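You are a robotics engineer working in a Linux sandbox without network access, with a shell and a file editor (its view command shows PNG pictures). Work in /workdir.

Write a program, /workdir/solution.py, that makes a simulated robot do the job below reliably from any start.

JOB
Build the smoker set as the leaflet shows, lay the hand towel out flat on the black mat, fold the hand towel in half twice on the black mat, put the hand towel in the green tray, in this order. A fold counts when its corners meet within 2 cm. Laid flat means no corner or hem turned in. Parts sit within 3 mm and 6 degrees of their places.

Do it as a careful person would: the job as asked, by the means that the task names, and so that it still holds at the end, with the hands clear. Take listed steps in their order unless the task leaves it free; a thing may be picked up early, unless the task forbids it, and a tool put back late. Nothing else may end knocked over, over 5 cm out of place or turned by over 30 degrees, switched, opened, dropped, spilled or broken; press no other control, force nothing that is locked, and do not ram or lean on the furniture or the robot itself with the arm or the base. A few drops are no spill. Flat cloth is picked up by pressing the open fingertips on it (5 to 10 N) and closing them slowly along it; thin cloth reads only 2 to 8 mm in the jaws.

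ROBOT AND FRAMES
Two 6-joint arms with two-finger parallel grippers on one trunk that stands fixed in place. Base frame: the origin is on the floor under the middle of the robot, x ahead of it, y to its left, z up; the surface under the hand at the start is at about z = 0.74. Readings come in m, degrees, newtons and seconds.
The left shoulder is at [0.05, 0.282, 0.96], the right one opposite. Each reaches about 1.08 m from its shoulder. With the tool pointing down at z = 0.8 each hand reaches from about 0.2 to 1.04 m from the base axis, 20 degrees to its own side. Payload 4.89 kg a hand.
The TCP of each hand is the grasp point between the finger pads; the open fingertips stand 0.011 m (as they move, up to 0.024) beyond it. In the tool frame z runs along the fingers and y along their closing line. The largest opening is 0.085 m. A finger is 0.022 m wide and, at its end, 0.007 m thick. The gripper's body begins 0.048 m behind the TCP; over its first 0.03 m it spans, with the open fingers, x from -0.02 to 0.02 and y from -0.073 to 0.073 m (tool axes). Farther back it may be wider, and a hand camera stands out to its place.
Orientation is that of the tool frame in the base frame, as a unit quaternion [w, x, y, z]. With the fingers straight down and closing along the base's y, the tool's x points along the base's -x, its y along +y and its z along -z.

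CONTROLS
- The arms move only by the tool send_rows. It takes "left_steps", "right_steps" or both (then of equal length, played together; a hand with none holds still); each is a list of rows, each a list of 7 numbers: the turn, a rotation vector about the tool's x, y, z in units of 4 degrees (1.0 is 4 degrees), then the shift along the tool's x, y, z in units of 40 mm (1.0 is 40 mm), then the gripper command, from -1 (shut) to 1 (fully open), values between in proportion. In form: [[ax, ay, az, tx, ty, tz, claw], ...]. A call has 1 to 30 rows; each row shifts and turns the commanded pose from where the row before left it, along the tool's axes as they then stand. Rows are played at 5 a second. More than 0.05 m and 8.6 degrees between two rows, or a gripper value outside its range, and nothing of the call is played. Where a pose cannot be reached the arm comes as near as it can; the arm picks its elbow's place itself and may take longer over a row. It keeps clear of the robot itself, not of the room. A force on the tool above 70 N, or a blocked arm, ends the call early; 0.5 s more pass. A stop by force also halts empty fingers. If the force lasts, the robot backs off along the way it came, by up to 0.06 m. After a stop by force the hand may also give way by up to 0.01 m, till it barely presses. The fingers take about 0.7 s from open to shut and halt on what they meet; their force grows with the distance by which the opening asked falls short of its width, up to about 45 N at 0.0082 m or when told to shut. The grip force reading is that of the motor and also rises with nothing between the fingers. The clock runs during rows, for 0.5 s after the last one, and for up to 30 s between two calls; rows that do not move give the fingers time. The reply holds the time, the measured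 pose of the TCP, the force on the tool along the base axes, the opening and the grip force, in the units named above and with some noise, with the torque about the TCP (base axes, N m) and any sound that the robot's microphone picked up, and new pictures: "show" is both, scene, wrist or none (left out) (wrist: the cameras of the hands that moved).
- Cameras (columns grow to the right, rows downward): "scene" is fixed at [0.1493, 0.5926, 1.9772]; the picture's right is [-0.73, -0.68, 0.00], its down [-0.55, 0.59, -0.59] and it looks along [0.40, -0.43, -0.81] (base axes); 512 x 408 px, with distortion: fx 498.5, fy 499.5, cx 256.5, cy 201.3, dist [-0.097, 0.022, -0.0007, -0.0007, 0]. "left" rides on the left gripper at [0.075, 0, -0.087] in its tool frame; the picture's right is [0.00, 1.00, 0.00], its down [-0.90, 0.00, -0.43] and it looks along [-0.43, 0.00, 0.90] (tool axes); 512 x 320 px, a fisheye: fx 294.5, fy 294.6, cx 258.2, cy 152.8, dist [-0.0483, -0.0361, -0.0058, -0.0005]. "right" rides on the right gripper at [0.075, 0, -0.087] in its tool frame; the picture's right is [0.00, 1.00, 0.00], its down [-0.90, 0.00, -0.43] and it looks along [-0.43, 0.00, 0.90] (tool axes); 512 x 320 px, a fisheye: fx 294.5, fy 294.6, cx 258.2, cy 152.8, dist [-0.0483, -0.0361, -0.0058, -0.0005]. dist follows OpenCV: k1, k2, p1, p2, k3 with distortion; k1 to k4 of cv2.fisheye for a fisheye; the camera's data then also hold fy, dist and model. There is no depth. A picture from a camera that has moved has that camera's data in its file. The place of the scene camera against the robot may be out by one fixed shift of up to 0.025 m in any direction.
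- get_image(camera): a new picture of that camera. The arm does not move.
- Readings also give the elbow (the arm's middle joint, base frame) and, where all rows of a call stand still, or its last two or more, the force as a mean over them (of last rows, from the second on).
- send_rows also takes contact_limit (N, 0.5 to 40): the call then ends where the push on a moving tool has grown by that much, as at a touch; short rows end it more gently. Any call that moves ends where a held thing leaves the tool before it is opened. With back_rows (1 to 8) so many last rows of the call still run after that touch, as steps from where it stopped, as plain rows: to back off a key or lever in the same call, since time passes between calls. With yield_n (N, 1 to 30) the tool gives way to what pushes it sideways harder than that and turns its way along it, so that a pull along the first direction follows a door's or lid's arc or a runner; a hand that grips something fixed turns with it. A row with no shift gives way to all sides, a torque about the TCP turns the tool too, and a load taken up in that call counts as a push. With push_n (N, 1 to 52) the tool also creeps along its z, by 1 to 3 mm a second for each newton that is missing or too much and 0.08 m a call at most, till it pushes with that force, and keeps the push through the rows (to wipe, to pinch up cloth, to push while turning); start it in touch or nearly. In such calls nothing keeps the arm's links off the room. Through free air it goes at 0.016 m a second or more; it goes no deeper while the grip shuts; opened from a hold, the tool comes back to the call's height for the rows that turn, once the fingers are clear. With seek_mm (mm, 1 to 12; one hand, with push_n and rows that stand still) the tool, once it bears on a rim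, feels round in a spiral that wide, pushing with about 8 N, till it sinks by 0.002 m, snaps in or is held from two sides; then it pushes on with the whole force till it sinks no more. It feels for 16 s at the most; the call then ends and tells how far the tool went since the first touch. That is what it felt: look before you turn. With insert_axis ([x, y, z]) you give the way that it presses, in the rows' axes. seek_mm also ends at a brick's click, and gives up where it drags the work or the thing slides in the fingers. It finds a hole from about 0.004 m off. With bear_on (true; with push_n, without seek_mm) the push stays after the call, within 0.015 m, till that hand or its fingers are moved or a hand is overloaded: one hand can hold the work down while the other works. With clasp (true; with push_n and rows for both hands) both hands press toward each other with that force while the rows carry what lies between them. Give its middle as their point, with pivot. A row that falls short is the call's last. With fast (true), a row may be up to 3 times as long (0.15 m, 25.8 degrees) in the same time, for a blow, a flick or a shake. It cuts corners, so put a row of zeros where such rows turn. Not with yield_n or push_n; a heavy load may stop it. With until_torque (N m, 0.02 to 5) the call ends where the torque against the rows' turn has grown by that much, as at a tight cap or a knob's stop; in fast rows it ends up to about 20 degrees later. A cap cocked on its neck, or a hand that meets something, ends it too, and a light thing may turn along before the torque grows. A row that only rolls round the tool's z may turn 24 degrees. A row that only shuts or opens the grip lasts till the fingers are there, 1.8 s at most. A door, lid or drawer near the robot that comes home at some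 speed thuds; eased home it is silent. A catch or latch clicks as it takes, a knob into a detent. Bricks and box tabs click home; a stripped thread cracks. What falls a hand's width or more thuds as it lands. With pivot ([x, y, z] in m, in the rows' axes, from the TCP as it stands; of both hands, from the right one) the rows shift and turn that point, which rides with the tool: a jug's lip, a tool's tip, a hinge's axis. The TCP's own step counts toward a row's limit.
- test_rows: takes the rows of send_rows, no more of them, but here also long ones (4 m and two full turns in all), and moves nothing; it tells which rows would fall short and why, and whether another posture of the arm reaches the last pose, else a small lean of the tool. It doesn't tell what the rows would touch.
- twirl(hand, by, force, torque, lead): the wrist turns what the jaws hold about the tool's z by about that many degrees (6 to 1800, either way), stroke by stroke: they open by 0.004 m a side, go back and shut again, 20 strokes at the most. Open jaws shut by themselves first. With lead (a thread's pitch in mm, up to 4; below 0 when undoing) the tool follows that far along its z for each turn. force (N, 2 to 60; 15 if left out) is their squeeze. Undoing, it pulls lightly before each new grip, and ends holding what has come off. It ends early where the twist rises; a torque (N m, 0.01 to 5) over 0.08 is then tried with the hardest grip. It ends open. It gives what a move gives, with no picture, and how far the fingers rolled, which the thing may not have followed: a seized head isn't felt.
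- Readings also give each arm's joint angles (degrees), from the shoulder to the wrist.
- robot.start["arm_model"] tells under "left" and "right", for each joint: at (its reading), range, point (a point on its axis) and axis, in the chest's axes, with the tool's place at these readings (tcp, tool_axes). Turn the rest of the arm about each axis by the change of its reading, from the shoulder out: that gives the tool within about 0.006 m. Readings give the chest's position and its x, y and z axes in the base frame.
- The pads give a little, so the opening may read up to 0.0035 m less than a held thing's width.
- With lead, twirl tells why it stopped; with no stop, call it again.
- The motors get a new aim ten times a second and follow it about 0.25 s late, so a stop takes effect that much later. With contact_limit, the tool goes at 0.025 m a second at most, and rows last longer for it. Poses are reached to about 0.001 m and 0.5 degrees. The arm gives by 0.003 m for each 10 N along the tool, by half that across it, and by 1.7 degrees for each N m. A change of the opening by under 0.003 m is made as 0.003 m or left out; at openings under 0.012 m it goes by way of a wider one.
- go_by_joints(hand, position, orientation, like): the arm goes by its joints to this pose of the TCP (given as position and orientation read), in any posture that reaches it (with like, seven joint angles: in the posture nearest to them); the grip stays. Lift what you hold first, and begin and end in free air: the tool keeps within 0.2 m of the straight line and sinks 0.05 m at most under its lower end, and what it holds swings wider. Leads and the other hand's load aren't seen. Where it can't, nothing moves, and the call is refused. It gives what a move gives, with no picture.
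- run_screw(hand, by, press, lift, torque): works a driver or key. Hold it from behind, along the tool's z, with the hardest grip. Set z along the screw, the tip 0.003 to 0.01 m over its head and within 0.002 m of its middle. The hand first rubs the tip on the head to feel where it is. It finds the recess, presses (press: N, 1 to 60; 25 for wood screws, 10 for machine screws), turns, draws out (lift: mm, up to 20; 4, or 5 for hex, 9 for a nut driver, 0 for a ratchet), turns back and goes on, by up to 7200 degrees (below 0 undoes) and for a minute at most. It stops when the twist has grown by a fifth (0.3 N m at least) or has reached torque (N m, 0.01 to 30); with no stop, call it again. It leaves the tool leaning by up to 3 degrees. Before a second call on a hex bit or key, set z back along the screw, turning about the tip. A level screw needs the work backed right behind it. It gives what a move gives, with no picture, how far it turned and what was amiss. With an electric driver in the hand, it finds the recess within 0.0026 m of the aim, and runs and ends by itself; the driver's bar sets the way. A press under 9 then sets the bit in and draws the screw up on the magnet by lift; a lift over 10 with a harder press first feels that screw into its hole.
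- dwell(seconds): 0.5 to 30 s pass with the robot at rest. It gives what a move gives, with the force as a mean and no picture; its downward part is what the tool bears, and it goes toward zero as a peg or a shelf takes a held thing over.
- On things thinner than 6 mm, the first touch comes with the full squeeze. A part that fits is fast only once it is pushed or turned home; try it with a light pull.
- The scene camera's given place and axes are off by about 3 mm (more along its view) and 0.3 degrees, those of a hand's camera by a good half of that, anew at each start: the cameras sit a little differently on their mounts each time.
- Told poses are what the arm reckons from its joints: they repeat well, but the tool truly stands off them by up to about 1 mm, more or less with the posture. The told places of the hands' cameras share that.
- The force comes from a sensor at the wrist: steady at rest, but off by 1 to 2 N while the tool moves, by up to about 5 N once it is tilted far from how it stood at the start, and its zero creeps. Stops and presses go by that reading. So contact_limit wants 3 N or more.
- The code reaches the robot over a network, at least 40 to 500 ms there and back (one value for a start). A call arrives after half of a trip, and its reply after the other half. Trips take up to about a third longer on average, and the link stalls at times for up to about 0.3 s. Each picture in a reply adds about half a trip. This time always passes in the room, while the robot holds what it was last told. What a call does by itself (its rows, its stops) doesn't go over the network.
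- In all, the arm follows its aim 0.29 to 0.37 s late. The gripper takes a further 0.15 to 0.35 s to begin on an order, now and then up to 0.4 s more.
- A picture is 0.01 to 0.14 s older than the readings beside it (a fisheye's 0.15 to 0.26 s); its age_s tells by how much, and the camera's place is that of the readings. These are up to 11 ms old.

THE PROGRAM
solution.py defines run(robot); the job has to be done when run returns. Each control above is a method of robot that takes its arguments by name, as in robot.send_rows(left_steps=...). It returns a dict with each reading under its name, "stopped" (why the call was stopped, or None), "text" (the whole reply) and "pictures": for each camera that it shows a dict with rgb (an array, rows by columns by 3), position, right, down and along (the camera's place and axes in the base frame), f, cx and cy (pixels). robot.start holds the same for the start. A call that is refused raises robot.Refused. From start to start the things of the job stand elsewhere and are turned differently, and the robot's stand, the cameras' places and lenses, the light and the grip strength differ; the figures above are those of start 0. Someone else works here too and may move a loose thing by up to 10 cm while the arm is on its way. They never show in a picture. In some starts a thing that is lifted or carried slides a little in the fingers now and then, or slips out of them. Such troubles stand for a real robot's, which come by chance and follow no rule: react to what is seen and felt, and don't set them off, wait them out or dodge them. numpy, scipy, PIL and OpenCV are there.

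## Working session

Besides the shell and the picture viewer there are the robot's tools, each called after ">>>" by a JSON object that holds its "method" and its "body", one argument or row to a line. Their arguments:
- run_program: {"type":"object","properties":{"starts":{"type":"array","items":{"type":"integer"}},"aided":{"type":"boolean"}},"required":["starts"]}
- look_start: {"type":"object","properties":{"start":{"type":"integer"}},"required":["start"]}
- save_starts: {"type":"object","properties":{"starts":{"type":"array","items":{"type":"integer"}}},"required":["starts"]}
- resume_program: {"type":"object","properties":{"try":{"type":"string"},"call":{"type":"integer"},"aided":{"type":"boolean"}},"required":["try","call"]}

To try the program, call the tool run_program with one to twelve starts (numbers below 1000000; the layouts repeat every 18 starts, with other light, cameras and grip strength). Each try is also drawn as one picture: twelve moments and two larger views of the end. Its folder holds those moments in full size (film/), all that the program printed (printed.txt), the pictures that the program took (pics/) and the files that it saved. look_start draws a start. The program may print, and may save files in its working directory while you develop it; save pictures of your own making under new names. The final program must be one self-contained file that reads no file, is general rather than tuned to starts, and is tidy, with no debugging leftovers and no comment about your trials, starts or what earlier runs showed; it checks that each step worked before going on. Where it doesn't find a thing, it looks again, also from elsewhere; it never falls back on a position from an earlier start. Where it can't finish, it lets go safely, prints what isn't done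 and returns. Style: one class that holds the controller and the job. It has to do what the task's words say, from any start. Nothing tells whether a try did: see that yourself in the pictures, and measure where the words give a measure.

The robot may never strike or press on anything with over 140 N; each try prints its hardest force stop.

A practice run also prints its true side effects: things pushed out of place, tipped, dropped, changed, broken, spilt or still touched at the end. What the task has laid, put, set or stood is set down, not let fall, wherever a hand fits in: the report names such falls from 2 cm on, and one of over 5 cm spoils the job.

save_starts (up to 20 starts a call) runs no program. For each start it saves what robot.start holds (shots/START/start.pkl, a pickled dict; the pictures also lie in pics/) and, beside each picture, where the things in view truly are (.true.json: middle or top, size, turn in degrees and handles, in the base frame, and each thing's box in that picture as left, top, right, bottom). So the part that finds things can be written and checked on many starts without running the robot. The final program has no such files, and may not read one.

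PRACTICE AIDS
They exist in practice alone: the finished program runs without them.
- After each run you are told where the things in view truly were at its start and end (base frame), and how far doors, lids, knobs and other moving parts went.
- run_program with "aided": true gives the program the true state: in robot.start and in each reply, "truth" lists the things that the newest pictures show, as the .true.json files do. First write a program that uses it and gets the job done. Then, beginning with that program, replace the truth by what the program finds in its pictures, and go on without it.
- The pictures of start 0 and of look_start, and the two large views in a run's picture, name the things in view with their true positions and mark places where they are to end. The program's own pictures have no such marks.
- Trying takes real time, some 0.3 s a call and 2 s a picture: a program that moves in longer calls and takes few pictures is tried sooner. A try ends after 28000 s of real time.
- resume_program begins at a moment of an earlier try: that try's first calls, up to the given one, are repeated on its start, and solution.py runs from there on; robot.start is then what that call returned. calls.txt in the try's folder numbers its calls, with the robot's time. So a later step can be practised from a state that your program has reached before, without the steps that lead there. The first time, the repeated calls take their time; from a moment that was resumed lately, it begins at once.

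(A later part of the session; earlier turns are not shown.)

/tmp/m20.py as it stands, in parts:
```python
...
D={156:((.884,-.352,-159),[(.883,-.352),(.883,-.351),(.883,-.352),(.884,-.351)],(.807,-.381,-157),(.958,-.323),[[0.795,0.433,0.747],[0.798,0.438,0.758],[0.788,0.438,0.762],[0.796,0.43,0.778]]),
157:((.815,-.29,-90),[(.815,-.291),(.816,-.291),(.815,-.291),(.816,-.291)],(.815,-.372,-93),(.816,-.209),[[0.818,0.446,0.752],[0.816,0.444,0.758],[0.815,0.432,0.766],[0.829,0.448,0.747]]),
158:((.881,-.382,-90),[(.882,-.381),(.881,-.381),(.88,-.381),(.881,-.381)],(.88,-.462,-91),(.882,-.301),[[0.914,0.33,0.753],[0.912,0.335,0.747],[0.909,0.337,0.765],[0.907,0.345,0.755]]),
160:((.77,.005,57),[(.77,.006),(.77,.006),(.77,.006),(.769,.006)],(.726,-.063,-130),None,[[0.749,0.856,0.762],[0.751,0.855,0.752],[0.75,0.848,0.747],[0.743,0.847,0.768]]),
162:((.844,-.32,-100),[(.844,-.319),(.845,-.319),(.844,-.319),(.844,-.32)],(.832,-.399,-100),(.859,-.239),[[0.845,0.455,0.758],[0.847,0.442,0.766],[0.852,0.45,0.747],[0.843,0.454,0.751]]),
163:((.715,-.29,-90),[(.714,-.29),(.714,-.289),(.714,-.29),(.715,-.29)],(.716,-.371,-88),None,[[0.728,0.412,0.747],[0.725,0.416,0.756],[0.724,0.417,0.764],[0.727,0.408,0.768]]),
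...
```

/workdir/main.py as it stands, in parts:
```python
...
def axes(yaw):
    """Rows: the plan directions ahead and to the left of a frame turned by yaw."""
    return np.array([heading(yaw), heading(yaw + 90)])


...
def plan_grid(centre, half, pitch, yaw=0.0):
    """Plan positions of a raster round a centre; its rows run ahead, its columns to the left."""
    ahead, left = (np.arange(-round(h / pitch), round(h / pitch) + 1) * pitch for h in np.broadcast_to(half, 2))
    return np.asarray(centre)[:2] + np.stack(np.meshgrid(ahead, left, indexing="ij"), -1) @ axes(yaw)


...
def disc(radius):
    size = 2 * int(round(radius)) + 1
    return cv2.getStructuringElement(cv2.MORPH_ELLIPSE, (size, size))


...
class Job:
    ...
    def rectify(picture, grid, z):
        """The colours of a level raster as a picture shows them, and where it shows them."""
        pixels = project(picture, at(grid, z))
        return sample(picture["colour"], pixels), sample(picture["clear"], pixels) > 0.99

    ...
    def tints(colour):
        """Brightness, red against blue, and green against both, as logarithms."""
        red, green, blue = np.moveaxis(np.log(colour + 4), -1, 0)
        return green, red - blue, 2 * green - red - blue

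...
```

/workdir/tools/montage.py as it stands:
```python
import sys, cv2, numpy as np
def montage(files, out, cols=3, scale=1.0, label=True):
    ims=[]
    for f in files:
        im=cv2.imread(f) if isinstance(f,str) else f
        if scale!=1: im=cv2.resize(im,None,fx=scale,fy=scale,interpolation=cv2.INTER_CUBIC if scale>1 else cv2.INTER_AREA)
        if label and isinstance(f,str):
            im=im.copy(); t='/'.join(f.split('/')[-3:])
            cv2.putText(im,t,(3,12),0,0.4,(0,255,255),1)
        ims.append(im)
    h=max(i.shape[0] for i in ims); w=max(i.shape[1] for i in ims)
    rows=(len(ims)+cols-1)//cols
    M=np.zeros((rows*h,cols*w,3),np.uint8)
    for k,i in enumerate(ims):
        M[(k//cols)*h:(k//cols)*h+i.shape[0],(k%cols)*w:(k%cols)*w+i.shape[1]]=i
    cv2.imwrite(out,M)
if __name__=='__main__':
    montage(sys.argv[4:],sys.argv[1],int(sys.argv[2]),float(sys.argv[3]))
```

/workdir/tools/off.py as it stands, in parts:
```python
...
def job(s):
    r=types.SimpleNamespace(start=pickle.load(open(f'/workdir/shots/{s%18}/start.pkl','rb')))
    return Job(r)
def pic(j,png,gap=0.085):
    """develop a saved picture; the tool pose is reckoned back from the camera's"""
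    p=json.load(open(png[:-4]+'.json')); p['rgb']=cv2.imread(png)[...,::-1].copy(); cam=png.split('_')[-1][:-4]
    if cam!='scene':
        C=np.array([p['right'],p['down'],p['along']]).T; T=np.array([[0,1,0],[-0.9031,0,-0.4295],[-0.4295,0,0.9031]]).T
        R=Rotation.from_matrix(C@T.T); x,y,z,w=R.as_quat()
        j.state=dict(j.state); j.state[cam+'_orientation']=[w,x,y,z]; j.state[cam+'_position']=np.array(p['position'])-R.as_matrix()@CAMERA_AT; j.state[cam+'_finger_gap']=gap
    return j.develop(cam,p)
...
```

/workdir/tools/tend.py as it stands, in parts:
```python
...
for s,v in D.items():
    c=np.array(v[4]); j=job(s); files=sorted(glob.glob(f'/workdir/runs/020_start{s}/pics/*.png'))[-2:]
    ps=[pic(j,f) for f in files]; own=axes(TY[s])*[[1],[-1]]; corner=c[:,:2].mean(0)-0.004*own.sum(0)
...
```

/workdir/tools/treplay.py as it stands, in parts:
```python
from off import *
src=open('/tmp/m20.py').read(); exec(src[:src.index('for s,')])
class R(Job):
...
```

```bash
cd /workdir && cat src/40_towel.py | head -700
```

```text
    # ------------------------------------------------------------------ finding the towel

    def find_towel(self, pictures, height=0.006):
        """The towel as seen from above: its outline, area, centre and whether all of it was in view."""
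        pitch = 0.0015
        grid = plan_grid(self.on_mat(0.05, 0.13), (0.33, 0.45), pitch, self.mat_yaw)
        pale, shown = self.pale_things(pictures, grid, self.table + height)
        pale &= self.on_table(grid) & (self.behind_stands(grid) < -0.004)
        mask = cv2.morphologyEx(pale.astype(np.uint8), cv2.MORPH_OPEN, disc(1))
        mask = cv2.morphologyEx(mask, cv2.MORPH_CLOSE, disc(3))
        contours = cv2.findContours(mask, cv2.RETR_EXTERNAL, cv2.CHAIN_APPROX_NONE)[0]
        blobs = [(contour, cv2.drawContours(np.zeros_like(mask), [contour], 0, 1, -1) > 0)
                 for contour in contours if cv2.contourArea(contour) * pitch ** 2 > 0.004]
        if not blobs:
            return None
        contour, body = max(blobs, key=lambda blob: (shown[blob[1]] ** 3).sum())
        columns, rows = contour[:, 0].T
        outline = ndimage.gaussian_filter1d(grid[rows, columns], 1.0, axis=0, mode="wrap")
        length = np.r_[0, np.cumsum(np.linalg.norm(np.diff(outline, axis=0), axis=1))]
        outline = np.stack([np.interp(np.arange(0, length[-1], 0.002), length, c) for c in outline.T], -1)
        if cv2.contourArea(outline.astype(np.float32), oriented=True) < 0:
            outline = outline[::-1]
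        hidden = cv2.dilate((shown == 0).astype(np.uint8), disc(3))[rows, columns]
        return {"outline": outline, "area": body.sum() * pitch ** 2, "centre": grid[body].mean(0),
                "body": grid[::4, ::4][body[::4, ::4]], "whole": hidden.mean() < 0.01}

    def look_at_towel(self, centre, height=0.006):
        """Looks at the towel from two sides, and again from elsewhere while it is not all in view."""
        search = [self.on_mat(*spot) for spot in ((0, 0), (-0.05, 0.3), (0.15, 0.33), (-0.05, -0.15))]
        towel = None
        for _ in range(6):
            beside = at(heading(self.mat_yaw + 90) * 0.07, 0)
            target = at(centre, self.table)
            views = {hand: self.view_pose(hand, target + SIDE[hand] * beside, 0.44, self.mat_yaw - 90 * SIDE[hand])
                     for hand in HANDS}
            if all(frame[2, 2] < -0.9 for _, frame, _ in views.values()):
                pictures = self.look(views)
            else:
                hand = min(HANDS, key=lambda name: views[name][1][2, 2])
                self.rest(OTHER[hand])
                poses = [self.view_pose(hand, target + side * beside, 0.46, self.mat_yaw - 30 * side) for side in (1, -1)]
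                pictures = [self.look({hand: pose})[0] for pose in poses]
            towel = self.find_towel(pictures, height)
            if towel is not None and towel["whole"]:
                break
            if towel is None and not search:
                break
            centre = search.pop(0) if towel is None else towel["centre"]
        if towel is None:
            raise RuntimeError("the towel was not found")
        return towel

    @staticmethod
    def towel_tips(outline):
        """The points of an outline: each with its place, its inward direction and how like a true corner it is."""
        ahead, behind = unit(np.roll(outline, -7, 0) - outline), unit(outline - np.roll(outline, 7, 0))
        bend = np.degrees(np.arctan2(behind[:, 0] * ahead[:, 1] - behind[:, 1] * ahead[:, 0], (behind * ahead).sum(1)))
        tips = []
        for index in np.flatnonzero((bend > 28) & (bend == ndimage.maximum_filter1d(bend, 17, mode="wrap"))):
            sides, middles, ragged = [], [], 0.0
            for sign in (-1, 1):
                run = outline[(index + sign * np.arange(3, 19)) % len(outline)]
                _, spread, directions = np.linalg.svd(run - run.mean(0))
                sides.append(directions[0] * np.sign(directions[0] @ (run[-1] - run[0])))
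                middles.append(run.mean(0))
                ragged += spread[1] / np.sqrt(len(run))
            angle = np.degrees(np.arccos(np.clip(sides[0] @ sides[1], -1, 1)))
            lengths = np.linalg.lstsq(np.array([sides[0], -sides[1]]).T, middles[1] - middles[0], rcond=None)[0]
            blunt = np.linalg.norm(middles[0] + sides[0] * lengths[0] - outline[index])
            square = np.exp(-0.5 * ((angle - 90) / (12 if angle > 90 else 25)) ** 2)
            crisp = np.exp(-0.5 * (max(blunt - 0.003, 0) / 0.003) ** 2 - 0.5 * (max(ragged - 0.0008, 0) / 0.0015) ** 2)
            tips.append({"at": outline[index], "inward": unit(sides[0] + sides[1]), "corner": square * crisp})
        return tips

    def towel_rectangle(self, towel):
        """The rectangle that fits the towel best: centre, yaw (nearest the mat's), size, and the worst misfit."""
        outline = towel["outline"]
        centre, _, yaw = cv2.minAreaRect((outline * 1000).astype(np.float32))
        yaw = self.mat_yaw + wrap(yaw - self.mat_yaw, 90)
        size = np.ptp(outline @ axes(yaw).T, axis=0)

        def misfit(values):
            return (np.abs((outline - values[:2]) @ axes(values[2]).T) - values[3:] / 2).max(1)

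        fit = least_squares(misfit, [*np.array(centre) / 1000, yaw, *size], loss="soft_l1", f_scale=0.002,
                            x_scale=[1, 1, 400, 1, 1]).x
        corners = fit[:2] + (np.array([(1, 1), (1, -1), (-1, -1), (-1, 1)]) * fit[3:] / 2) @ axes(fit[2])
        missing = np.linalg.norm(outline[:, None] - corners, axis=-1).min(0)
        return {"centre": fit[:2], "yaw": fit[2], "size": fit[3:], "misfit": np.abs(misfit(fit)).max(),
                "corner_gap": missing.max()}

    @staticmethod
    def lies_flat(shape, slack=0.004):
        """Whether a fitted towel has its full size, straight hems and all four corners out."""
        return max(np.abs(shape["size"] - TOWEL).max(), shape["misfit"] + 0.001, shape["corner_gap"]) < 0.006 + slack

    def corner_points(self, picture, corner, own, height):
        """From straight above, the top layer's corner and the two outermost tips of a pile; None if the top is creased."""
        local = plan_grid([0.045, 0.045], 0.07, 0.0005)
        colour, seen = self.rectify(picture, corner + local @ own, self.table + height)
        light, _, green = self.tints(colour)
        inner = seen & (local.min(-1) > 0.015) & (local.max(-1) < 0.065)
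        cloth = seen & (light > np.median(light[inner]) - 0.8) & (green < 0.3) if inner.any() else inner
        labels = ndimage.label(cv2.morphologyEx(cloth.astype(np.uint8), cv2.MORPH_OPEN, disc(2)))[0]
        if np.count_nonzero(labels[inner]) < 4000:
            return None
        cloth = labels == np.bincount(labels[inner])[1:].argmax() + 1
        rough = 1.0 - cloth
        for axis, blur, window in ((0, (1, 4), (9, 1)), (1, (4, 1), (1, 9))):
            slope = np.abs(np.gradient(ndimage.gaussian_filter(np.log(colour + 12).mean(-1), blur), axis=axis))
            ridge = ndimage.white_tophat(slope, window) * (slope == ndimage.maximum_filter1d(slope, 5, axis))
            rough = np.maximum(rough, np.clip(ridge / (0.004 + 1.5 * np.percentile(slope[inner], 75)) - 1, 0, 1))
        rough = ndimage.maximum_filter(rough, 3) * ndimage.minimum_filter(seen, 21)
        patch = plan_grid([0, 0], 0.04, 0.0005)
        distance = np.linalg.norm(patch, axis=-1)
        wedge = ((patch.min(-1) >= 0.1 * patch.max(-1)) & (distance < 0.04)) / (0.002 + distance)
        smooth = cloth & (cv2.filter2D(rough, -1, wedge / wedge.sum(), borderType=cv2.BORDER_CONSTANT) < 0.025)
        top = local.reshape(-1, 2)[np.where(smooth, local.sum(-1), 1).argmin()]
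        creases = ndimage.label((rough > 0.5) & (local > top + 0.015).all(-1), np.ones((3, 3)))[0]
        if not smooth.any() or np.bincount(creases.ravel())[1:].max(initial=0) > 350:
            return None
        tips = [local[cloth][(local[cloth] @ heading(angle)).argmin()] for angle in (22, 68)]
        return corner + (np.array([top, *tips]) + [(0.0005, 0.0), (0.0012, -0.0005), (0.0005, 0.0007)]) @ own

    def look_at_corner(self, shape, side, height):
        """The corner points at the near end of the towel's left (1) or right (-1) side, seen two ways round; or None."""
        own = axes(shape["yaw"]) * [[1], [-side]]
        corner = shape["centre"] - shape["size"] / 2 @ own
        target = at(corner + 0.008 * own.sum(0), self.table + height)
        self.rest("right")
        first = 90 if self.yaw_of(self.pose("left")[1]) > self.mat_yaw else -90
        found = [self.corner_points(self.close_look(target, self.mat_yaw + yaw, 0.17, 16.5, "left", -16.5), corner, own, height)
                 for yaw in (first, -first)]
        found = [points for points in found if points is not None]
        if not found:
            return None
        points, insets = np.mean(found, 0), [top - tip for top, _, tip in found]
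        if np.linalg.norm(insets[0] - insets[-1]) > 0.006:
            points[0] = points[2] + max(insets, key=np.linalg.norm)
        return points

    def on_the_mat(self, towel, margin=0.0):
        return within(towel["outline"], self.mat, self.mat_yaw, MAT, margin).all()

    # ------------------------------------------------------------------ handling cloth

    def pinch_pose(self, hand, hem, inward, bite, camera_side):
        """A pose with a fingertip on the table on either side of a hem, and the position that it shuts to; or None."""
        depth, spare, creep, dip = bite
        point, gap = hem + inward * (depth - spare) / 2, depth + spare
        yaw = bearing(inward) - 90
        if -heading(yaw) @ camera_side < 0:
            yaw += 180
        options = itertools.product((0, 15, -15, 30, -30, 45, -45), range(-36, 37, 4), (0, 180), {dip, 0})
        for swing, lean, flip, dipped in sorted(options, key=lambda o: abs(o[0]) + abs(o[1]) + o[2] / 3 - o[3]):
            frame = downward(yaw + swing + flip, lean, yaw + swing)
            inner = np.sign(frame[:2, 1] @ inward) * frame[:, 1]
            still = at(point, self.table + MAT_THICKNESS + 0.011 * abs(frame[2, 0])) + creep * gap / 2 * inner
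            fingertips = point + np.outer([-1, 1], frame[:2, 1]) * (gap / 2 + 0.004)
            dipping = turn(np.cross(frame[:, 2], inner), dipped)
            frame, inner = dipping @ frame, dipping @ inner
            position = still - creep * gap / 2 * inner - tip_length(gap) * frame[:, 2]
            shut = still - tip_length(0) * frame[:, 2]
            if (self.reaches(hand, position + 0.03 * UP, frame) and self.reaches(hand, shut + 0.02 * UP, frame)
                    and self.on_table(fingertips, 0.004).all() and self.hand_clearance(position, frame, gap) > 0.004
                    and self.hand_clearance(shut, frame, 0.0) > 0.004 and self.wrist_clearance(hand, position, frame) > 0.008):
                return position, frame, gap, shut
        return None

    @staticmethod
    def half_shut(pose, part, offset):
        """A pinch part of the way from open to shut, its fingertips keeping their level."""
        position, frame, gap, shut = pose
        length = (1 - part) * tip_length(gap) + part * tip_length(0) - tip_length((1 - part) * gap)
        return offset + (1 - part) * position + part * shut + length * frame[:, 2], frame, (1 - part) * gap

    def pinch(self, poses, thickness=0.008):
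        """Presses the open fingertips on the cloth and shuts them. Returns the hands that hold it."""
        self.rest(*(hand for hand in HANDS if hand not in poses))
        above = {hand: self.within_reach(hand, p + 0.08 * UP, f) + (g,) for hand, (p, f, g, _) in poses.items()}
        near, down = ({hand: (p + rise * UP, f) for hand, (p, f, _, _) in poses.items()} for rise in (thickness + 0.02, thickness))
        if not self.approach(above, 0.2) or not self.move(near, {**down, "step": 0.01}):
            return []
        count = int(max(8, *(gap / 0.006 for _, _, gap, _ in poses.values())))
        shutting = [{hand: self.half_shut(pose, part, self.pose(hand)[0] - pose[0]) for hand, pose in poses.items()}
                    for part in np.arange(1, count + 1) / count]
        self.move({**{hand: () for hand in poses}, "rows": 3}, *shutting, {"rows": 2}, push_n=7)
        self.move({**{hand: (self.pose(hand)[0] + 0.015 * UP,) for hand in poses}, "step": 0.008})
        return [hand for hand in poses if self.holds_cloth(hand)]

    def holds_cloth(self, hand):
        return self.gap[hand] == 0 and self.opening(hand) > 0.0012

    def cloth_pose(self, hand, point, height, frame):
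        """The pose with the shut fingertips at a height over a point of the mat."""
        return self.within_reach(hand, at(point, self.table + MAT_THICKNESS + height), frame, tip_length(0.005))

    def cloth_poses(self, spots, lean, toward):
        """Poses for hands at {hand: (point, height, yaw)}, leaning as far as asked while the arms stay well apart."""
        for part in np.linspace(1, 0, 15):
            poses = {hand: self.cloth_pose(hand, point, height, downward(yaw, part * lean, toward))
                     for hand, (point, height, yaw) in spots.items()}
            if self.arms_apart(poses) > 0.05:
                break
        return poses

    def fingertips(self, hand):
        position, frame = self.pose(hand)
        return position + tip_length(0.005) * frame[:, 2]

    def let_go(self, hands, away=np.zeros(2), gap=0.035):
        """Opens the fingers a little, the lower one staying in place, and draws them off upward and in a direction."""
        opened, off, clear = {}, {}, {}
        for hand in hands:
            position, frame = self.pose(hand)
            position = position + frame[:, 1] * np.clip(3 * frame[2, 1], -1, 1) * gap / 2
            tips = position + tip_length(gap) * frame[:, 2]
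            opened[hand] = (position, None, gap)
            off[hand] = self.within_reach(hand, position + at(0.025 * away, 0.028), frame)
            clear[hand] = self.within_reach(hand, tips + at(0.035 * away, 0.08), downward(self.yaw_of(frame)), tip_length(gap))
        opening = ({**opened, "rows": 4}, {"rows": 3})
        if not self.move(*opening, {**off, "step": 0.008}, clear, step=0.02):
            self.move({hand: (None, None, gap) for hand in hands}, {"rows": 6}, clear, step=0.012)

    def set_cloth_down(self, hands):
        """Lowers whatever cloth the hands hold and lets it go."""
        holding = [hand for hand in hands if self.holds_cloth(hand)]
        if holding:
            self.move({hand: self.cloth_pose(hand, self.fingertips(hand), 0.03, self.pose(hand)[1]) for hand in holding},
                      step=0.025)
        self.let_go(hands)

    # ------------------------------------------------------------------ laying the towel out

    def take_a_corner(self, towel, pull, hand, misses, least_inset=0.0):
        """Pinches the towel's most corner-like tip in about a direction. Returns the way into the cloth, or None."""
        def worth(tip):
< truncated lines 238-329 >
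...ce in ranked)), None)

    def held_edge(self, ahead, height, width, lean=0.0):
        """Poses of both hands holding an edge of the towel across the mat."""
        middle = max(0, width - 0.27) / 3
        return self.cloth_poses({hand: (self.on_mat(ahead, middle + SIDE[hand] * width / 2), height, self.mat_yaw - 90 * SIDE[hand])
                                 for hand in HANDS}, lean, self.mat_yaw)

    def hang_and_lay(self, poses, misses):
        """Lifts the towel by two points, pulls the edge between them taut and lays it out from the far side."""
        holding = self.pinch(poses)
        tips = {hand: self.fingertips(hand)[:2] for hand in HANDS}
        misses += [tips[hand] for hand in HANDS if hand not in holding]
        if len(holding) < 2 or not self.move(*self.lifting(tips), step=0.035) or not all(map(self.holds_cloth, HANDS)):
            return self.set_cloth_down(HANDS)
        self.move(self.held_edge(0.03, 0.32, 0.32), step=0.005, contact_limit=3)
        width = np.linalg.norm((self.fingertips("left") - self.fingertips("right"))[:2]) - 0.006
        if self.holds_cloth("left") and (width > 0.3 or not self.holds_cloth("right")):
            self.move({"right": (None, None, OPEN)}, {"rows": 5})
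            self.rest("right")
            return self.trail_towel()
        free, end = TOWEL - LAY_BITE[0], LAY_BITE[0] - 0.144
        path = ((0.165, free - 0.012, 10), (0.125, free - 0.025, 12), (0.07, free - 0.07, 18), (-0.01, 0.1, 26),
                (end + 0.025, 0.028, 35), (end, 0.011, 35))
        legs = [{**self.held_edge(ahead, height, width, lean), "step": 0.018} for ahead, height, lean in path]
        if self.move(self.held_edge(0.17, free + 0.03, width, 10), {"rows": 3}, *legs, step=0.025):
            self.let_go(HANDS, -heading(self.mat_yaw), 0.025)
        else:
            self.set_cloth_down(HANDS)

    def spread_towel(self, centre):
        """Works on the towel until it lies flat and square on the mat. Returns the rectangle that fits it."""
        best, stuck, near_misses, trails, misses, last = 0.0, 0, 0, 0, [], None
        for _ in range(60):
            towel = self.look_at_towel(centre)
            shape = self.towel_rectangle(towel)
            if self.lies_flat(shape) and self.on_the_mat(towel, -0.002) and abs(shape["yaw"] - self.mat_yaw) < 15:
                if self.lies_flat(shape, 0.0015 * near_misses) and self.can_fold(shape, 6 + 4 * near_misses):
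                    return shape
                near_misses += 1
            if last is not None and np.linalg.norm(towel["centre"] - last) > 0.03:
                misses.clear()
            stuck = 0 if towel["area"] > best + 0.003 else stuck + 1
            best, last, centre = max(best, towel["area"]), towel["centre"], self.mat
            spread, off = towel["area"] / TOWEL ** 2, np.linalg.norm(towel["centre"] - self.mat)
            poses = None
            if off < 0.17 and (spread > 0.8 or spread > 0.36 and stuck % 3 < 2):
                poses = self.choose_pair(towel, (0.1 if spread < 0.85 else 0.03) * min(stuck, 4), misses)
            if poses is not None:
                self.hang_and_lay(poses, misses)
            elif off > 0.17 and self.beside(towel["centre"], "tray") > 0.03:
                centre = self.drag_towel(towel, misses)
            else:
                side, inset = heading(self.mat_yaw + 135 + 90 * trails), 0.022 * (spread < 0.5 and not misses)
                trails += 1
                if self.take_a_corner(towel, side / 2, "left", misses, inset) is None:
                    centre = towel["centre"]
                else:
                    self.trail_towel()
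        raise RuntimeError("the towel would not lie flat on the mat")

    # ------------------------------------------------------------------ folding

    def plan_fold(self, shape, direction, hands):
        """For a fold toward a direction: the towel's length that way, each hand's lane, and its pinch or None."""
        length, width = np.abs(axes(bearing(direction)) @ axes(shape["yaw"]).T) @ shape["size"]
        outward = {hand: heading(shape["yaw"] + 90 * SIDE[hand]) for hand in hands}
        lanes = {hand: shape["centre"] + outward[hand] * (width / 2 - 0.02) * (len(hands) - 1) for hand in hands}
        poses = {hand: self.pinch_pose(hand, lanes[hand] - direction * length / 2, direction, FOLD_BITE,
                                       outward[hand] if len(hands) == 2 else heading(180)) for hand in hands}
        return length, lanes, poses

    def can_fold(self, shape, askew):
        """Whether both hands can pinch the flat towel's far hem, turned from it by less than some degrees."""
        poses = self.plan_fold(shape, -heading(shape["yaw"]), HANDS)[2].values()
        return all(pose and abs(wrap(self.yaw_of(pose[1]) - shape["yaw"] - 90, 180)) < askew for pose in poses)

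    def fold_over(self, shape, direction, hands, thickness, landing):
        """Takes the edge that lies against a direction and lays it on the opposite one, shifted by landing."""
        length, lanes, poses = self.plan_fold(shape, direction, hands)
        if None in poses.values():
            return
        span = length / 2 - FOLD_BITE[0]
        legs = []
        for angle in range(20, 181, 20):
            along, height = -span * np.cos(np.radians(angle)), 0.65 * span * np.sin(np.radians(angle))
            spots = {}
            for hand in hands:
                yaw = self.yaw_of(poses[hand][1])
                spots[hand] = (lanes[hand] + along * direction + landing * angle / 180, height + thickness + 0.007,
                               yaw + wrap(bearing(direction) - 90 - yaw, 180) * angle / 180)
            legs.append(self.cloth_poses(spots, 35 * max(0, angle - 60) / 120, bearing(-direction)))
        if (len(self.pinch(poses, thickness + 0.004)) == len(hands) and self.move(*legs, step=0.02)
                and all(map(self.holds_cloth, hands))):
            self.let_go(hands, direction, 0.03)
        else:
            self.set_cloth_down(hands)

    def fold_once(self, shape, way, hands, thickness, landing):
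        """Folds the towel in half toward a way in its own frame. Returns its rectangle if it is seen folded so."""
        half = shape["size"] * np.where(way, 0.5, 1)
        for _ in range(3):
            own = axes(shape["yaw"])
            self.fold_over(shape, way @ own, hands, thickness, landing @ own)
            towel = self.look_at_towel(shape["centre"] + 0.06 * way @ own, thickness + 0.006)
            before, shape = shape, self.towel_rectangle(towel)
            if not self.on_the_mat(towel, 0.008) or shape["misfit"] > 0.02:
                return None
            if np.abs(shape["size"] - half).max() < 0.014:
                return shape
            if np.abs(shape["size"] - before["size"]).max() > 0.005 or shape["misfit"] > before["misfit"] + 0.003:
                return None
        return None

    def fold_towel(self, shape, limit):
        """Folds the flat towel twice. Returns its rectangle if the corners are seen to meet within a limit.

        The corners are numbered from the bottom of the pile. The second fold pushes the third one out beyond the
        fourth, so the first fold lays its layer a little the other way. Each fold notes the landing that would
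        have been right, and aims at the mean of those noted.
        """
        aims = [np.mean(landings, 0) for landings in self.landings]
        under = [self.look_at_corner(shape, side, 0.006) for side in (1, -1)]
        shape = self.fold_once(shape, np.array([-1, 0]), HANDS, 0.004, aims[0])
        if shape is None:
            return None
        over = [self.look_at_corner(shape, side, 0.01) for side in (1, -1)]
        if any(points is None for points in under + over):
            return None
        own, middle = axes(shape["yaw"]), shape["centre"]
        first, fourth = ((points[1:].mean(0) - middle) @ own.T + [0.0025, 0] for points in under)
        second, third = ((points[0] - middle) @ own.T - 0.001 for points in over)
        self.note("ENDS", (second - first) * 1000, (third - fourth) * 1000)
        miss = (second - first + third - fourth) / 2 - [-0.0015, 0.005]
        self.landings[0].append(aims[0] - np.clip(miss, -0.012, 0.012))
        if max(span_of([first, second]), span_of([third, fourth])) > limit - 0.003:
            return None
        ahead = np.clip(0.0014 + 0.53 * (first[0] - (3 * fourth[0] + third[0]) / 4), -0.008, 0.008)
        left = np.clip(0.01 - 0.8 * ahead + first[1] - shape["size"][1] / 2, -0.004, 0.012)
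        shape = self.fold_once(shape, np.array([0, 1]), ["left"], 0.008, aims[1] + [ahead, left])
        pile = shape and self.look_at_corner(shape, 1, 0.018)
        if pile is None:
            return None
        top, near, outer = (pile - middle) @ own.T
        if outer[1] < top[1] + 0.003:
            return None
        second = first + (second - first) * [0.75, 1]
        third = np.array([top[0] + third[0] - fourth[0] + 0.003, outer[1]])
        miss = (top + third - first - second) / 2
        self.landings[1].append(aims[1] - np.clip(miss, -0.01, 0.01) / [1.45, 0.85])
        self.note("PILE", (np.array([second, third, top, near, outer]) - first) * 1000, span_of([first, second, third, top, near, outer]) * 1000)
        apart = max(span_of([first, second, third, top, near, outer]), outer[1] - first[1] + 0.003)
        return shape if apart < limit else None

    # ------------------------------------------------------------------ putting the towel in the tray

    @staticmethod
    def open_corner(shape):
        """Where the four corners of the twice folded towel lie, and the way from there to its middle."""
        return shape["centre"] + (shape["size"] / 2 * [-1, 1]) @ axes(shape["yaw"]), heading(shape["yaw"] - 45)

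    def locate_tray(self):
        """Makes sure of the tray's place, searching for it if need be."""
        spots = [self.on_mat(*spot) for spot in ((0.15, 0.33), (-0.02, 0.36), (0.15, 0.5), (0.1, 0.15))]
        for spot in [self.places["tray"]] * ("tray" in self.places) + spots:
            pictures = [self.look({"left": self.view_pose("left", at(spot, self.table), 0.4, self.mat_yaw + swing)})[0]
                        for swing in (-45, 0)]
            tray = self.find_tray(pictures)
            if tray is not None:
                self.places["tray"] = tray
                return
        raise RuntimeError("the green tray was not found")

    def lift_by_corners(self, shape):
        """Grips the four corners of the folded towel, with the fingers on the mat to either side, and lifts it."""
        corner, inward = self.open_corner(shape)
        frame = downward(bearing(inward))
        position = at(corner + CORNER_GRIP * inward, self.table + MAT_THICKNESS + tip_length(OPEN))
        if min(self.hand_clearance(position, frame, OPEN) - 0.004, self.reaches("left", position, frame) - 0.5) < 0:
            return False
        shut = position + (tip_length(0) - tip_length(OPEN)) * UP
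        lifts = [{"left": self.cloth_pose("left", corner + along * inward, height, frame)}
                 for along, height in ((0.04, 0.06), (0.08, 0.13), (0.13, 0.21))]
        return self.pinch({"left": (position, frame, OPEN, shut)}, 0.003) and self.move(*lifts, step=0.015)

    def trailing(self, place, floor):
        """Legs that trail the towel, hanging by its corners, down along the diagonal of a square place."""
        way, end = heading(self.mat_yaw + wrap(place[3] - self.mat_yaw, 90) - 45), CORNER_GRIP - 0.093
        path = ((0.06, 0.21), (0.06, 0.15), (0.025, 0.115), (-0.02, 0.07), (end + 0.015, 0.03), (end, 0.006))
        return [{"left": self.cloth_pose("left", place[:2] + way * along, height + floor, downward(bearing(way)))}
                for along, height in path]

    def put_in_tray(self, shape):
        """Carries the folded towel to the tray and lays it in. False if it could not be lifted."""
        if not self.lift_by_corners(shape):
            self.set_cloth_down(["left"])
            return False
        self.move(self.trailing(self.places["tray"], TRAY_FLOOR)[0], {"rows": 2}, step=0.02)
        tray = self.find_tray([self.snap("left")])
        if tray is not None and np.linalg.norm(tray[:2] - self.places["tray"][:2]) > 0.015:
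            self.places["tray"] = tray
        *legs, last = self.trailing(self.places["tray"], TRAY_FLOOR)
        if self.move(*legs, step=0.01):
            self.move(last, step=0.005, contact_limit=6)
        self.let_go(["left"], np.zeros(2), 0.06)
        return True

    def lies_folded_in_tray(self, limit):
        """Whether the towel is seen inside the tray, a quarter of its size, its corners within a limit."""
        tray = self.places["tray"]
        towel = self.look_at_towel(tray[:2], 0.016)
        shape = self.towel_rectangle(towel)
        if not within(towel["outline"], tray[:2], tray[3], TRAY).all() or np.abs(shape["size"] - 0.136).max() > 0.014:
            return False
        pile = self.look_at_corner(shape, 1, 0.018)
        self.note("INTRAY", [] if pile is None else (pile - pile[0]) @ axes(shape["yaw"]).T * 1000, -1 if pile is None else span_of(pile) * 1000)
        return pile is not None and span_of(pile) < limit

    # ------------------------------------------------------------------ the job

    def put_towel_away(self):
        """Lays the towel out, folds it and puts it in the tray; starts over whenever the corners come out apart."""
        centre = self.on_mat(-0.07, 0.3)
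        for limit in FOLD_LIMITS:
            self.left_to_do = STEPS[1:]
            shape, centre = self.spread_towel(centre), self.mat
            self.left_to_do = STEPS[2:]
            shape = self.fold_towel(shape, limit)
            if shape is None:
                continue
            self.left_to_do = STEPS[3:]
            self.locate_tray()
            if self.put_in_tray(shape):
                centre = self.places["tray"][:2]
                if self.lies_folded_in_tray(limit + 0.001):
                    if limit < FOLD_TOLERANCE:
                        return
                    self.left_to_do = STEPS[2:3]
                    break
        raise RuntimeError("the towel's corners were not seen to stay within 2 cm of each other")

    def let_go_safely(self):
        """Sets down whatever the hands hold and parks them."""
        for hand in HANDS:
            if self.gap[hand] == 0:
                self.let_go_of_load(hand, min(self.opening(hand) + 0.015, OPEN))
        if self.mat is not None:
            self.rest(*HANDS)

    def run(self):
        try:
            self.survey()
            self.build_smoker()
            self.put_towel_away()
            print("Done: the smoker set is built and the folded hand towel lies in the green tray.")
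        except Exception as reason:
            print(f"Not done: {'; '.join(self.left_to_do)}. Stopped because {reason}.")
        finally:
            self.let_go_safely()
```

```bash
cd /workdir/tools && python3 tend.py 2>&1 | tail -14; grep -n "FOLD_LIMITS\|FOLD_TOLERANCE\|CORNER_GRIP\|LAY_BITE =\|FOLD_BITE =" ../src/00_head.py; for s in 156 157 158 160 162 163 166 167 169 170 171 173; do echo $s $(tail -1 ../runs/020_start$s/calls.txt | cut -c1-60) $(ls ../runs/020_start$s/pics/*.png | wc -l); done
```

```text
156 seen 13.3 true 11.3 seen [[12, 9], [0, 4], [0, 4]] true [[5, 5, 7], [7, 0, 18], [-3, 3, 22], [7, 8, 38]]
157 seen 11.6 true 21.3 seen [[1, 13], [0, 2], [2, 1]] true [[13, -3, 7], [2, 1, 12], [0, 3, 18], [1, 15, 26]]
158 seen 7.8 true 16.6 seen [[3, 4], [4, -3], [4, -4]] true [[5, 6, 7], [7, 11, 13], [2, -5, 15], [3, 4, 25]]
160 seen 11.8 true 11.3 seen [[0, 11], [0, 11], [6, 0]] true [[7, 7, 7], [6, 0, 12], [4, -1, 22], [0, 10, 28]]
162 seen 13.6 true 13.2 seen [[2, 14], [0, 1], [2, 0]] true [[9, 4, 7], [0, 0, 11], [2, -1, 18], [4, 12, 26]]
163 seen 9.1 true 9.5 seen [[4, 10], [3, 1], [2, 1]] true [[6, 6, 7], [3, 1, 16], [3, 0, 24], [4, 9, 28]]
166 seen 16.2 true 20.2 seen [[-1, 15], [-6, 4], [5, -1]] true [[12, -2, 7], [6, -1, 12], [-3, 4, 12], [2, 15, 26]]
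167 seen 13.1 true 17.7 seen [[0, 13], [-1, 1], [-1, 0]] true [[10, -1, 7], [4, 1, 13], [0, 2, 19], [2, 15, 28]]
169 seen 17.1 true 16.3 seen [[6, 15], [4, -2], [4, -2]] true [[3, 4, 8], [3, -4, 13], [4, 4, 22], [6, 13, 26]]
170 seen 7.9 true 17.7 seen [[-1, 10], [-1, 3], [0, 2]] true [[14, -1, 7], [0, 2, 13], [0, 3, 19], [1, 11, 29]]
171 seen 10.7 true 11.2 seen [[5, 8], [3, -3], [3, -3]] true [[3, 7, 7], [6, 5, 12], [2, -4, 24], [5, 7, 27]]
173 seen 13.6 true 13.0 seen [[6, 12], [5, -1], [5, -1]] true [[4, 5, 7], [3, 4, 16], [3, -3, 20], [6, 10, 38]]
31:FOLD_TOLERANCE = 0.02
32:CORNER_GRIP = 0.025
46:LAY_BITE = (0.03, 0.006, 0.0, 0)
47:FOLD_BITE = (0.042, 0.007, 1.0, 5)
49:FOLD_LIMITS = (*np.linspace(0.018, 0.0195, 14), 0.023, 0.03)
156 385 1094.7 s send_rows 121
157 366 1131.3 s send_rows 110
158 298 845.6 s send_rows 108
160 418 1245.0 s send_rows 124
162 353 1050.8 s send_rows 112
163 387 974.0 s send_rows 136
166 737 2091.4 s send_rows 211
167 324 845.4 s send_rows 111
169 271 721.2 s send_rows 94
170 288 761.8 s send_rows 99
171 310 755.5 s send_rows 104
173 283 819.2 s send_rows 96
```

View /workdir/view/tend.png

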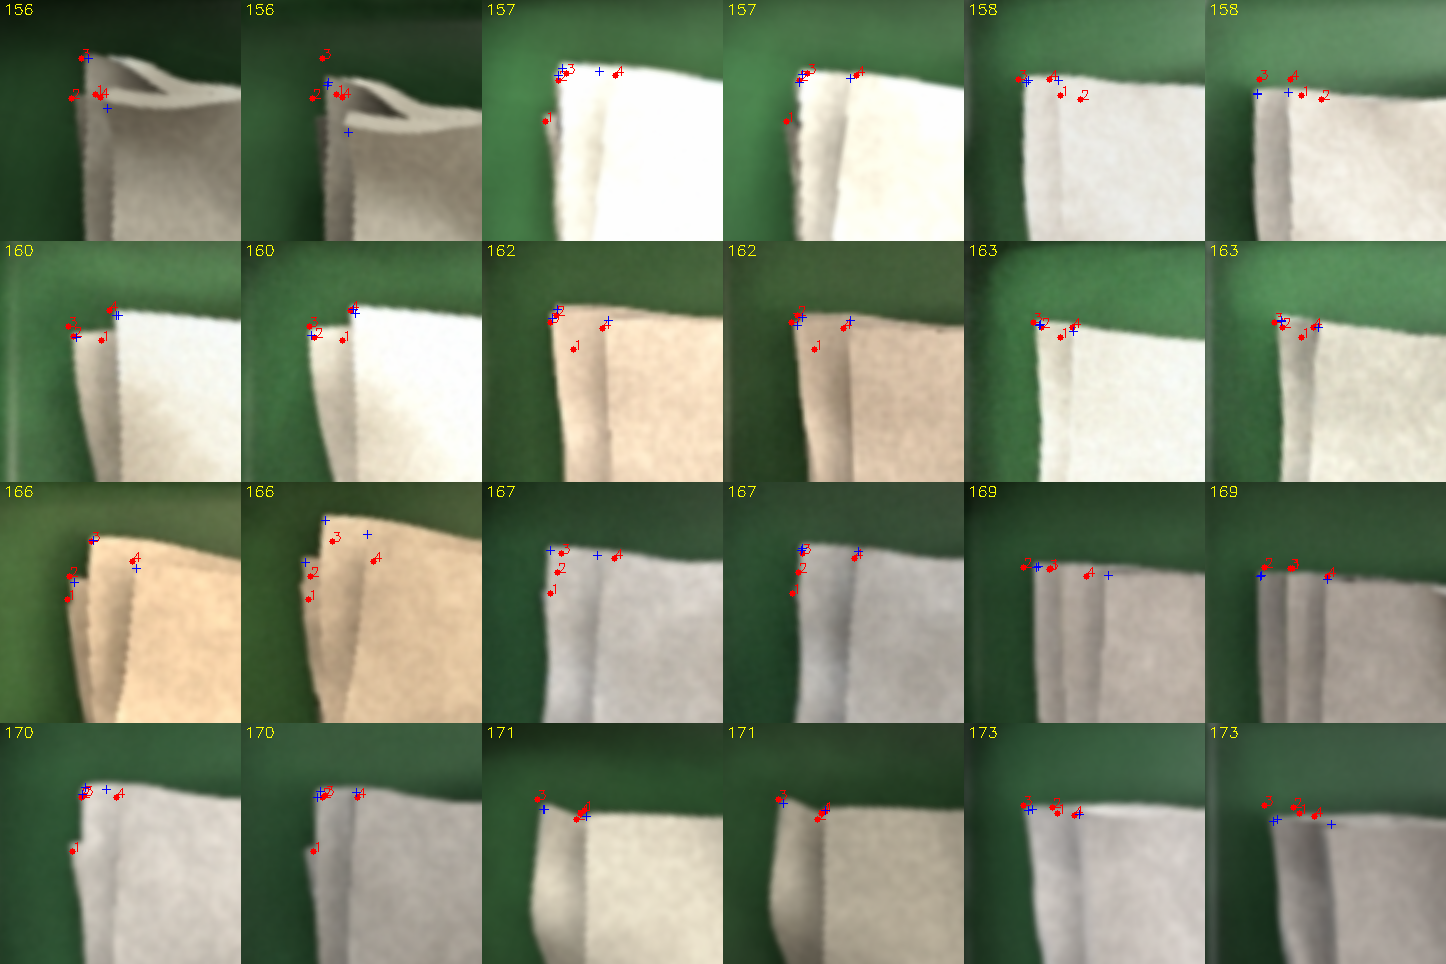

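```bash
cd /workdir/tools && cat off.py | head -40; cat > tend2.py <<'E'
from off import *
src=open('/tmp/m20.py').read(); exec(src[:src.index('for s,')])
TY={156:-17,157:-9,158:7,160:-15,162:2,163:9,166:9,167:11,169:0,170:1,171:-19,173:6}
import matplotlib; matplotlib.use('Agg'); import matplotlib.pyplot as plt
fig,ax=plt.subplots(3,4,figsize=(16,10))
for a,(s,v) in zip(ax.ravel(),D.items()):
    c=np.array(v[4]); j=job(s); files=sorted(glob.glob(f'/workdir/runs/020_start{s}/pics/*.png'))[-2:]
    ps=[pic(j,f) for f in files]; own=axes(TY[s])*[[1],[-1]]; corner=c[:,:2].mean(0)-0.004*own.sum(0)
    for p in ps:
        local = plan_grid([0.045, 0.045], 0.07, 0.0005)
        colour, seen = j.rectify(p, corner + local @ own, j.table + 0.018)
        light, _, green = j.tints(colour)
        inner = seen & (local.min(-1) > 0.015) & (local.max(-1) < 0.065)
        cloth = seen & (light > np.median(light[inner]) - 0.8) & (green < 0.3)
        labels = ndimage.label(cv2.morphologyEx(cloth.astype(np.uint8), cv2.MORPH_OPEN, disc(2)))[0]
        cloth = labels == np.bincount(labels[inner])[1:].argmax() + 1
        y=np.where(cloth,local[...,1],np.nan); 
        hem=np.nanmin(y,1); x=local[:,0,0]
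        a.plot(x*1e3,hem*1e3)
    t=(c[:,:2]-corner)@own.T*1e3
    for k,q in enumerate(t[np.argsort(c[:,2])]): a.text(q[0],q[1],str(k+1),color='r')
    a.set_xlim(-10,50); a.set_ylim(-10,20); a.set_title(s); a.grid()
plt.tight_layout(); plt.savefig('/workdir/view/tend2.png',dpi=80)
E
python3 tend2.py 2>&1 | tail -3
```

```text
import sys,json,pickle,glob,types
sys.path.insert(0,'/workdir'); sys.path.insert(0,'/workdir/tools')
import numpy as np, cv2
from montage import montage
import main; from main import *
def truth(s):
    return {t['name']:t for c in('scene','left','right') for t in json.load(open(f'/workdir/shots/{s%18}/pics/000_{c}.true.json'))['things']}
def job(s):
    r=types.SimpleNamespace(start=pickle.load(open(f'/workdir/shots/{s%18}/start.pkl','rb')))
    return Job(r)
def pic(j,png,gap=0.085):
    """develop a saved picture; the tool pose is reckoned back from the camera's"""
    p=json.load(open(png[:-4]+'.json')); p['rgb']=cv2.imread(png)[...,::-1].copy(); cam=png.split('_')[-1][:-4]
    if cam!='scene':
        C=np.array([p['right'],p['down'],p['along']]).T; T=np.array([[0,1,0],[-0.9031,0,-0.4295],[-0.4295,0,0.9031]]).T
        R=Rotation.from_matrix(C@T.T); x,y,z,w=R.as_quat()
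        j.state=dict(j.state); j.state[cam+'_orientation']=[w,x,y,z]; j.state[cam+'_position']=np.array(p['position'])-R.as_matrix()@CAMERA_AT; j.state[cam+'_finger_gap']=gap
    return j.develop(cam,p)
def bgr(c): return np.clip(c,0,255).astype(np.uint8)[...,::-1].copy()
def events(d):
    f=open(d+'/events.pkl','rb'); out=[]
    while True:
        try: out.append(pickle.load(f))
        except EOFError: return out
def load(j,d,n,mount=None):
    r=pickle.load(open(f'{d}/p{n:03d}.pkl','rb')); j.state=r['state']
    if r['camera'] in HANDS: j.mount[r['camera']]=r['mount'][:3] if mount is None else mount
    p=j.develop(r['camera'],r['raw']); p['id']=n; p['truth']=r['truth']; p['call']=r['call']; return p
def setenv(j,ev):
    for k,v in ev['env'].items(): setattr(j,k,v)
FULL={'coaster':'copper coaster','glass':'small whisky glass','stone':'grey chilling stone','top':'oak smoker top','basket':'steel chip basket','lid':'walnut smoker lid','tin':'red oak chip tin','dish':'blue almond dish','board':'slate serving board'}
    import matplotlib; matplotlib.use('Agg'); import matplotlib.pyplot as plt
    ^^^^^^^^^^^^^^^^^
ModuleNotFoundError: No module named 'matplotlib'
```

```bash
cd /workdir/tools && cat > tend2.py <<'E'
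from off import *
src=open('/tmp/m20.py').read(); exec(src[:src.index('for s,')])
TY={156:-17,157:-9,158:7,160:-15,162:2,163:9,166:9,167:11,169:0,170:1,171:-19,173:6}
tiles=[]
for (s,v) in D.items():
    im=np.full((300,400,3),255,np.uint8); px=lambda x,y:(int((x+10)*400/60),int((y+10)*10))
    for g in range(-10,50,10): cv2.line(im,px(g,-10),px(g,20),(220,220,220)); cv2.line(im,px(-10,g),px(50,g),(220,220,220))
    c=np.array(v[4]); j=job(s); files=sorted(glob.glob(f'/workdir/runs/020_start{s}/pics/*.png'))[-2:]
    ps=[pic(j,f) for f in files]; own=axes(TY[s])*[[1],[-1]]; corner=c[:,:2].mean(0)-0.004*own.sum(0)
    for p,col in zip(ps,((255,0,0),(0,150,0))):
        local = plan_grid([0.045, 0.045], 0.07, 0.0005)
        colour, seen = j.rectify(p, corner + local @ own, j.table + 0.018)
        light, _, green = j.tints(colour)
        inner = seen & (local.min(-1) > 0.015) & (local.max(-1) < 0.065)
        cloth = seen & (light > np.median(light[inner]) - 0.8) & (green < 0.3)
        labels = ndimage.label(cv2.morphologyEx(cloth.astype(np.uint8), cv2.MORPH_OPEN, disc(2)))[0]
        cloth = labels == np.bincount(labels[inner])[1:].argmax() + 1
        hem=np.where(cloth,local[...,1],0.05).min(1); x=local[:,0,0]
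        cv2.polylines(im,[np.array([px(a*1e3,b*1e3) for a,b in zip(x,hem)],np.int32)],False,col)
    t=(c[:,:2]-corner)@own.T*1e3
    for k,q in enumerate(t[np.argsort(c[:,2])]): cv2.circle(im,px(*q),3,(0,0,255),-1); cv2.putText(im,str(k+1),px(*q),0,.5,(0,0,255))
    cv2.putText(im,str(s),(3,14),0,.5,(0,0,0)); cv2.rectangle(im,(0,0),(399,299),(0,0,0)); tiles.append(im)
cv2.imwrite('/workdir/view/tend2.png',np.vstack([np.hstack(tiles[i:i+4]) for i in range(0,12,4)]))
E
python3 tend2.py 2>&1 | tail -3
```

```text
(no output)
```

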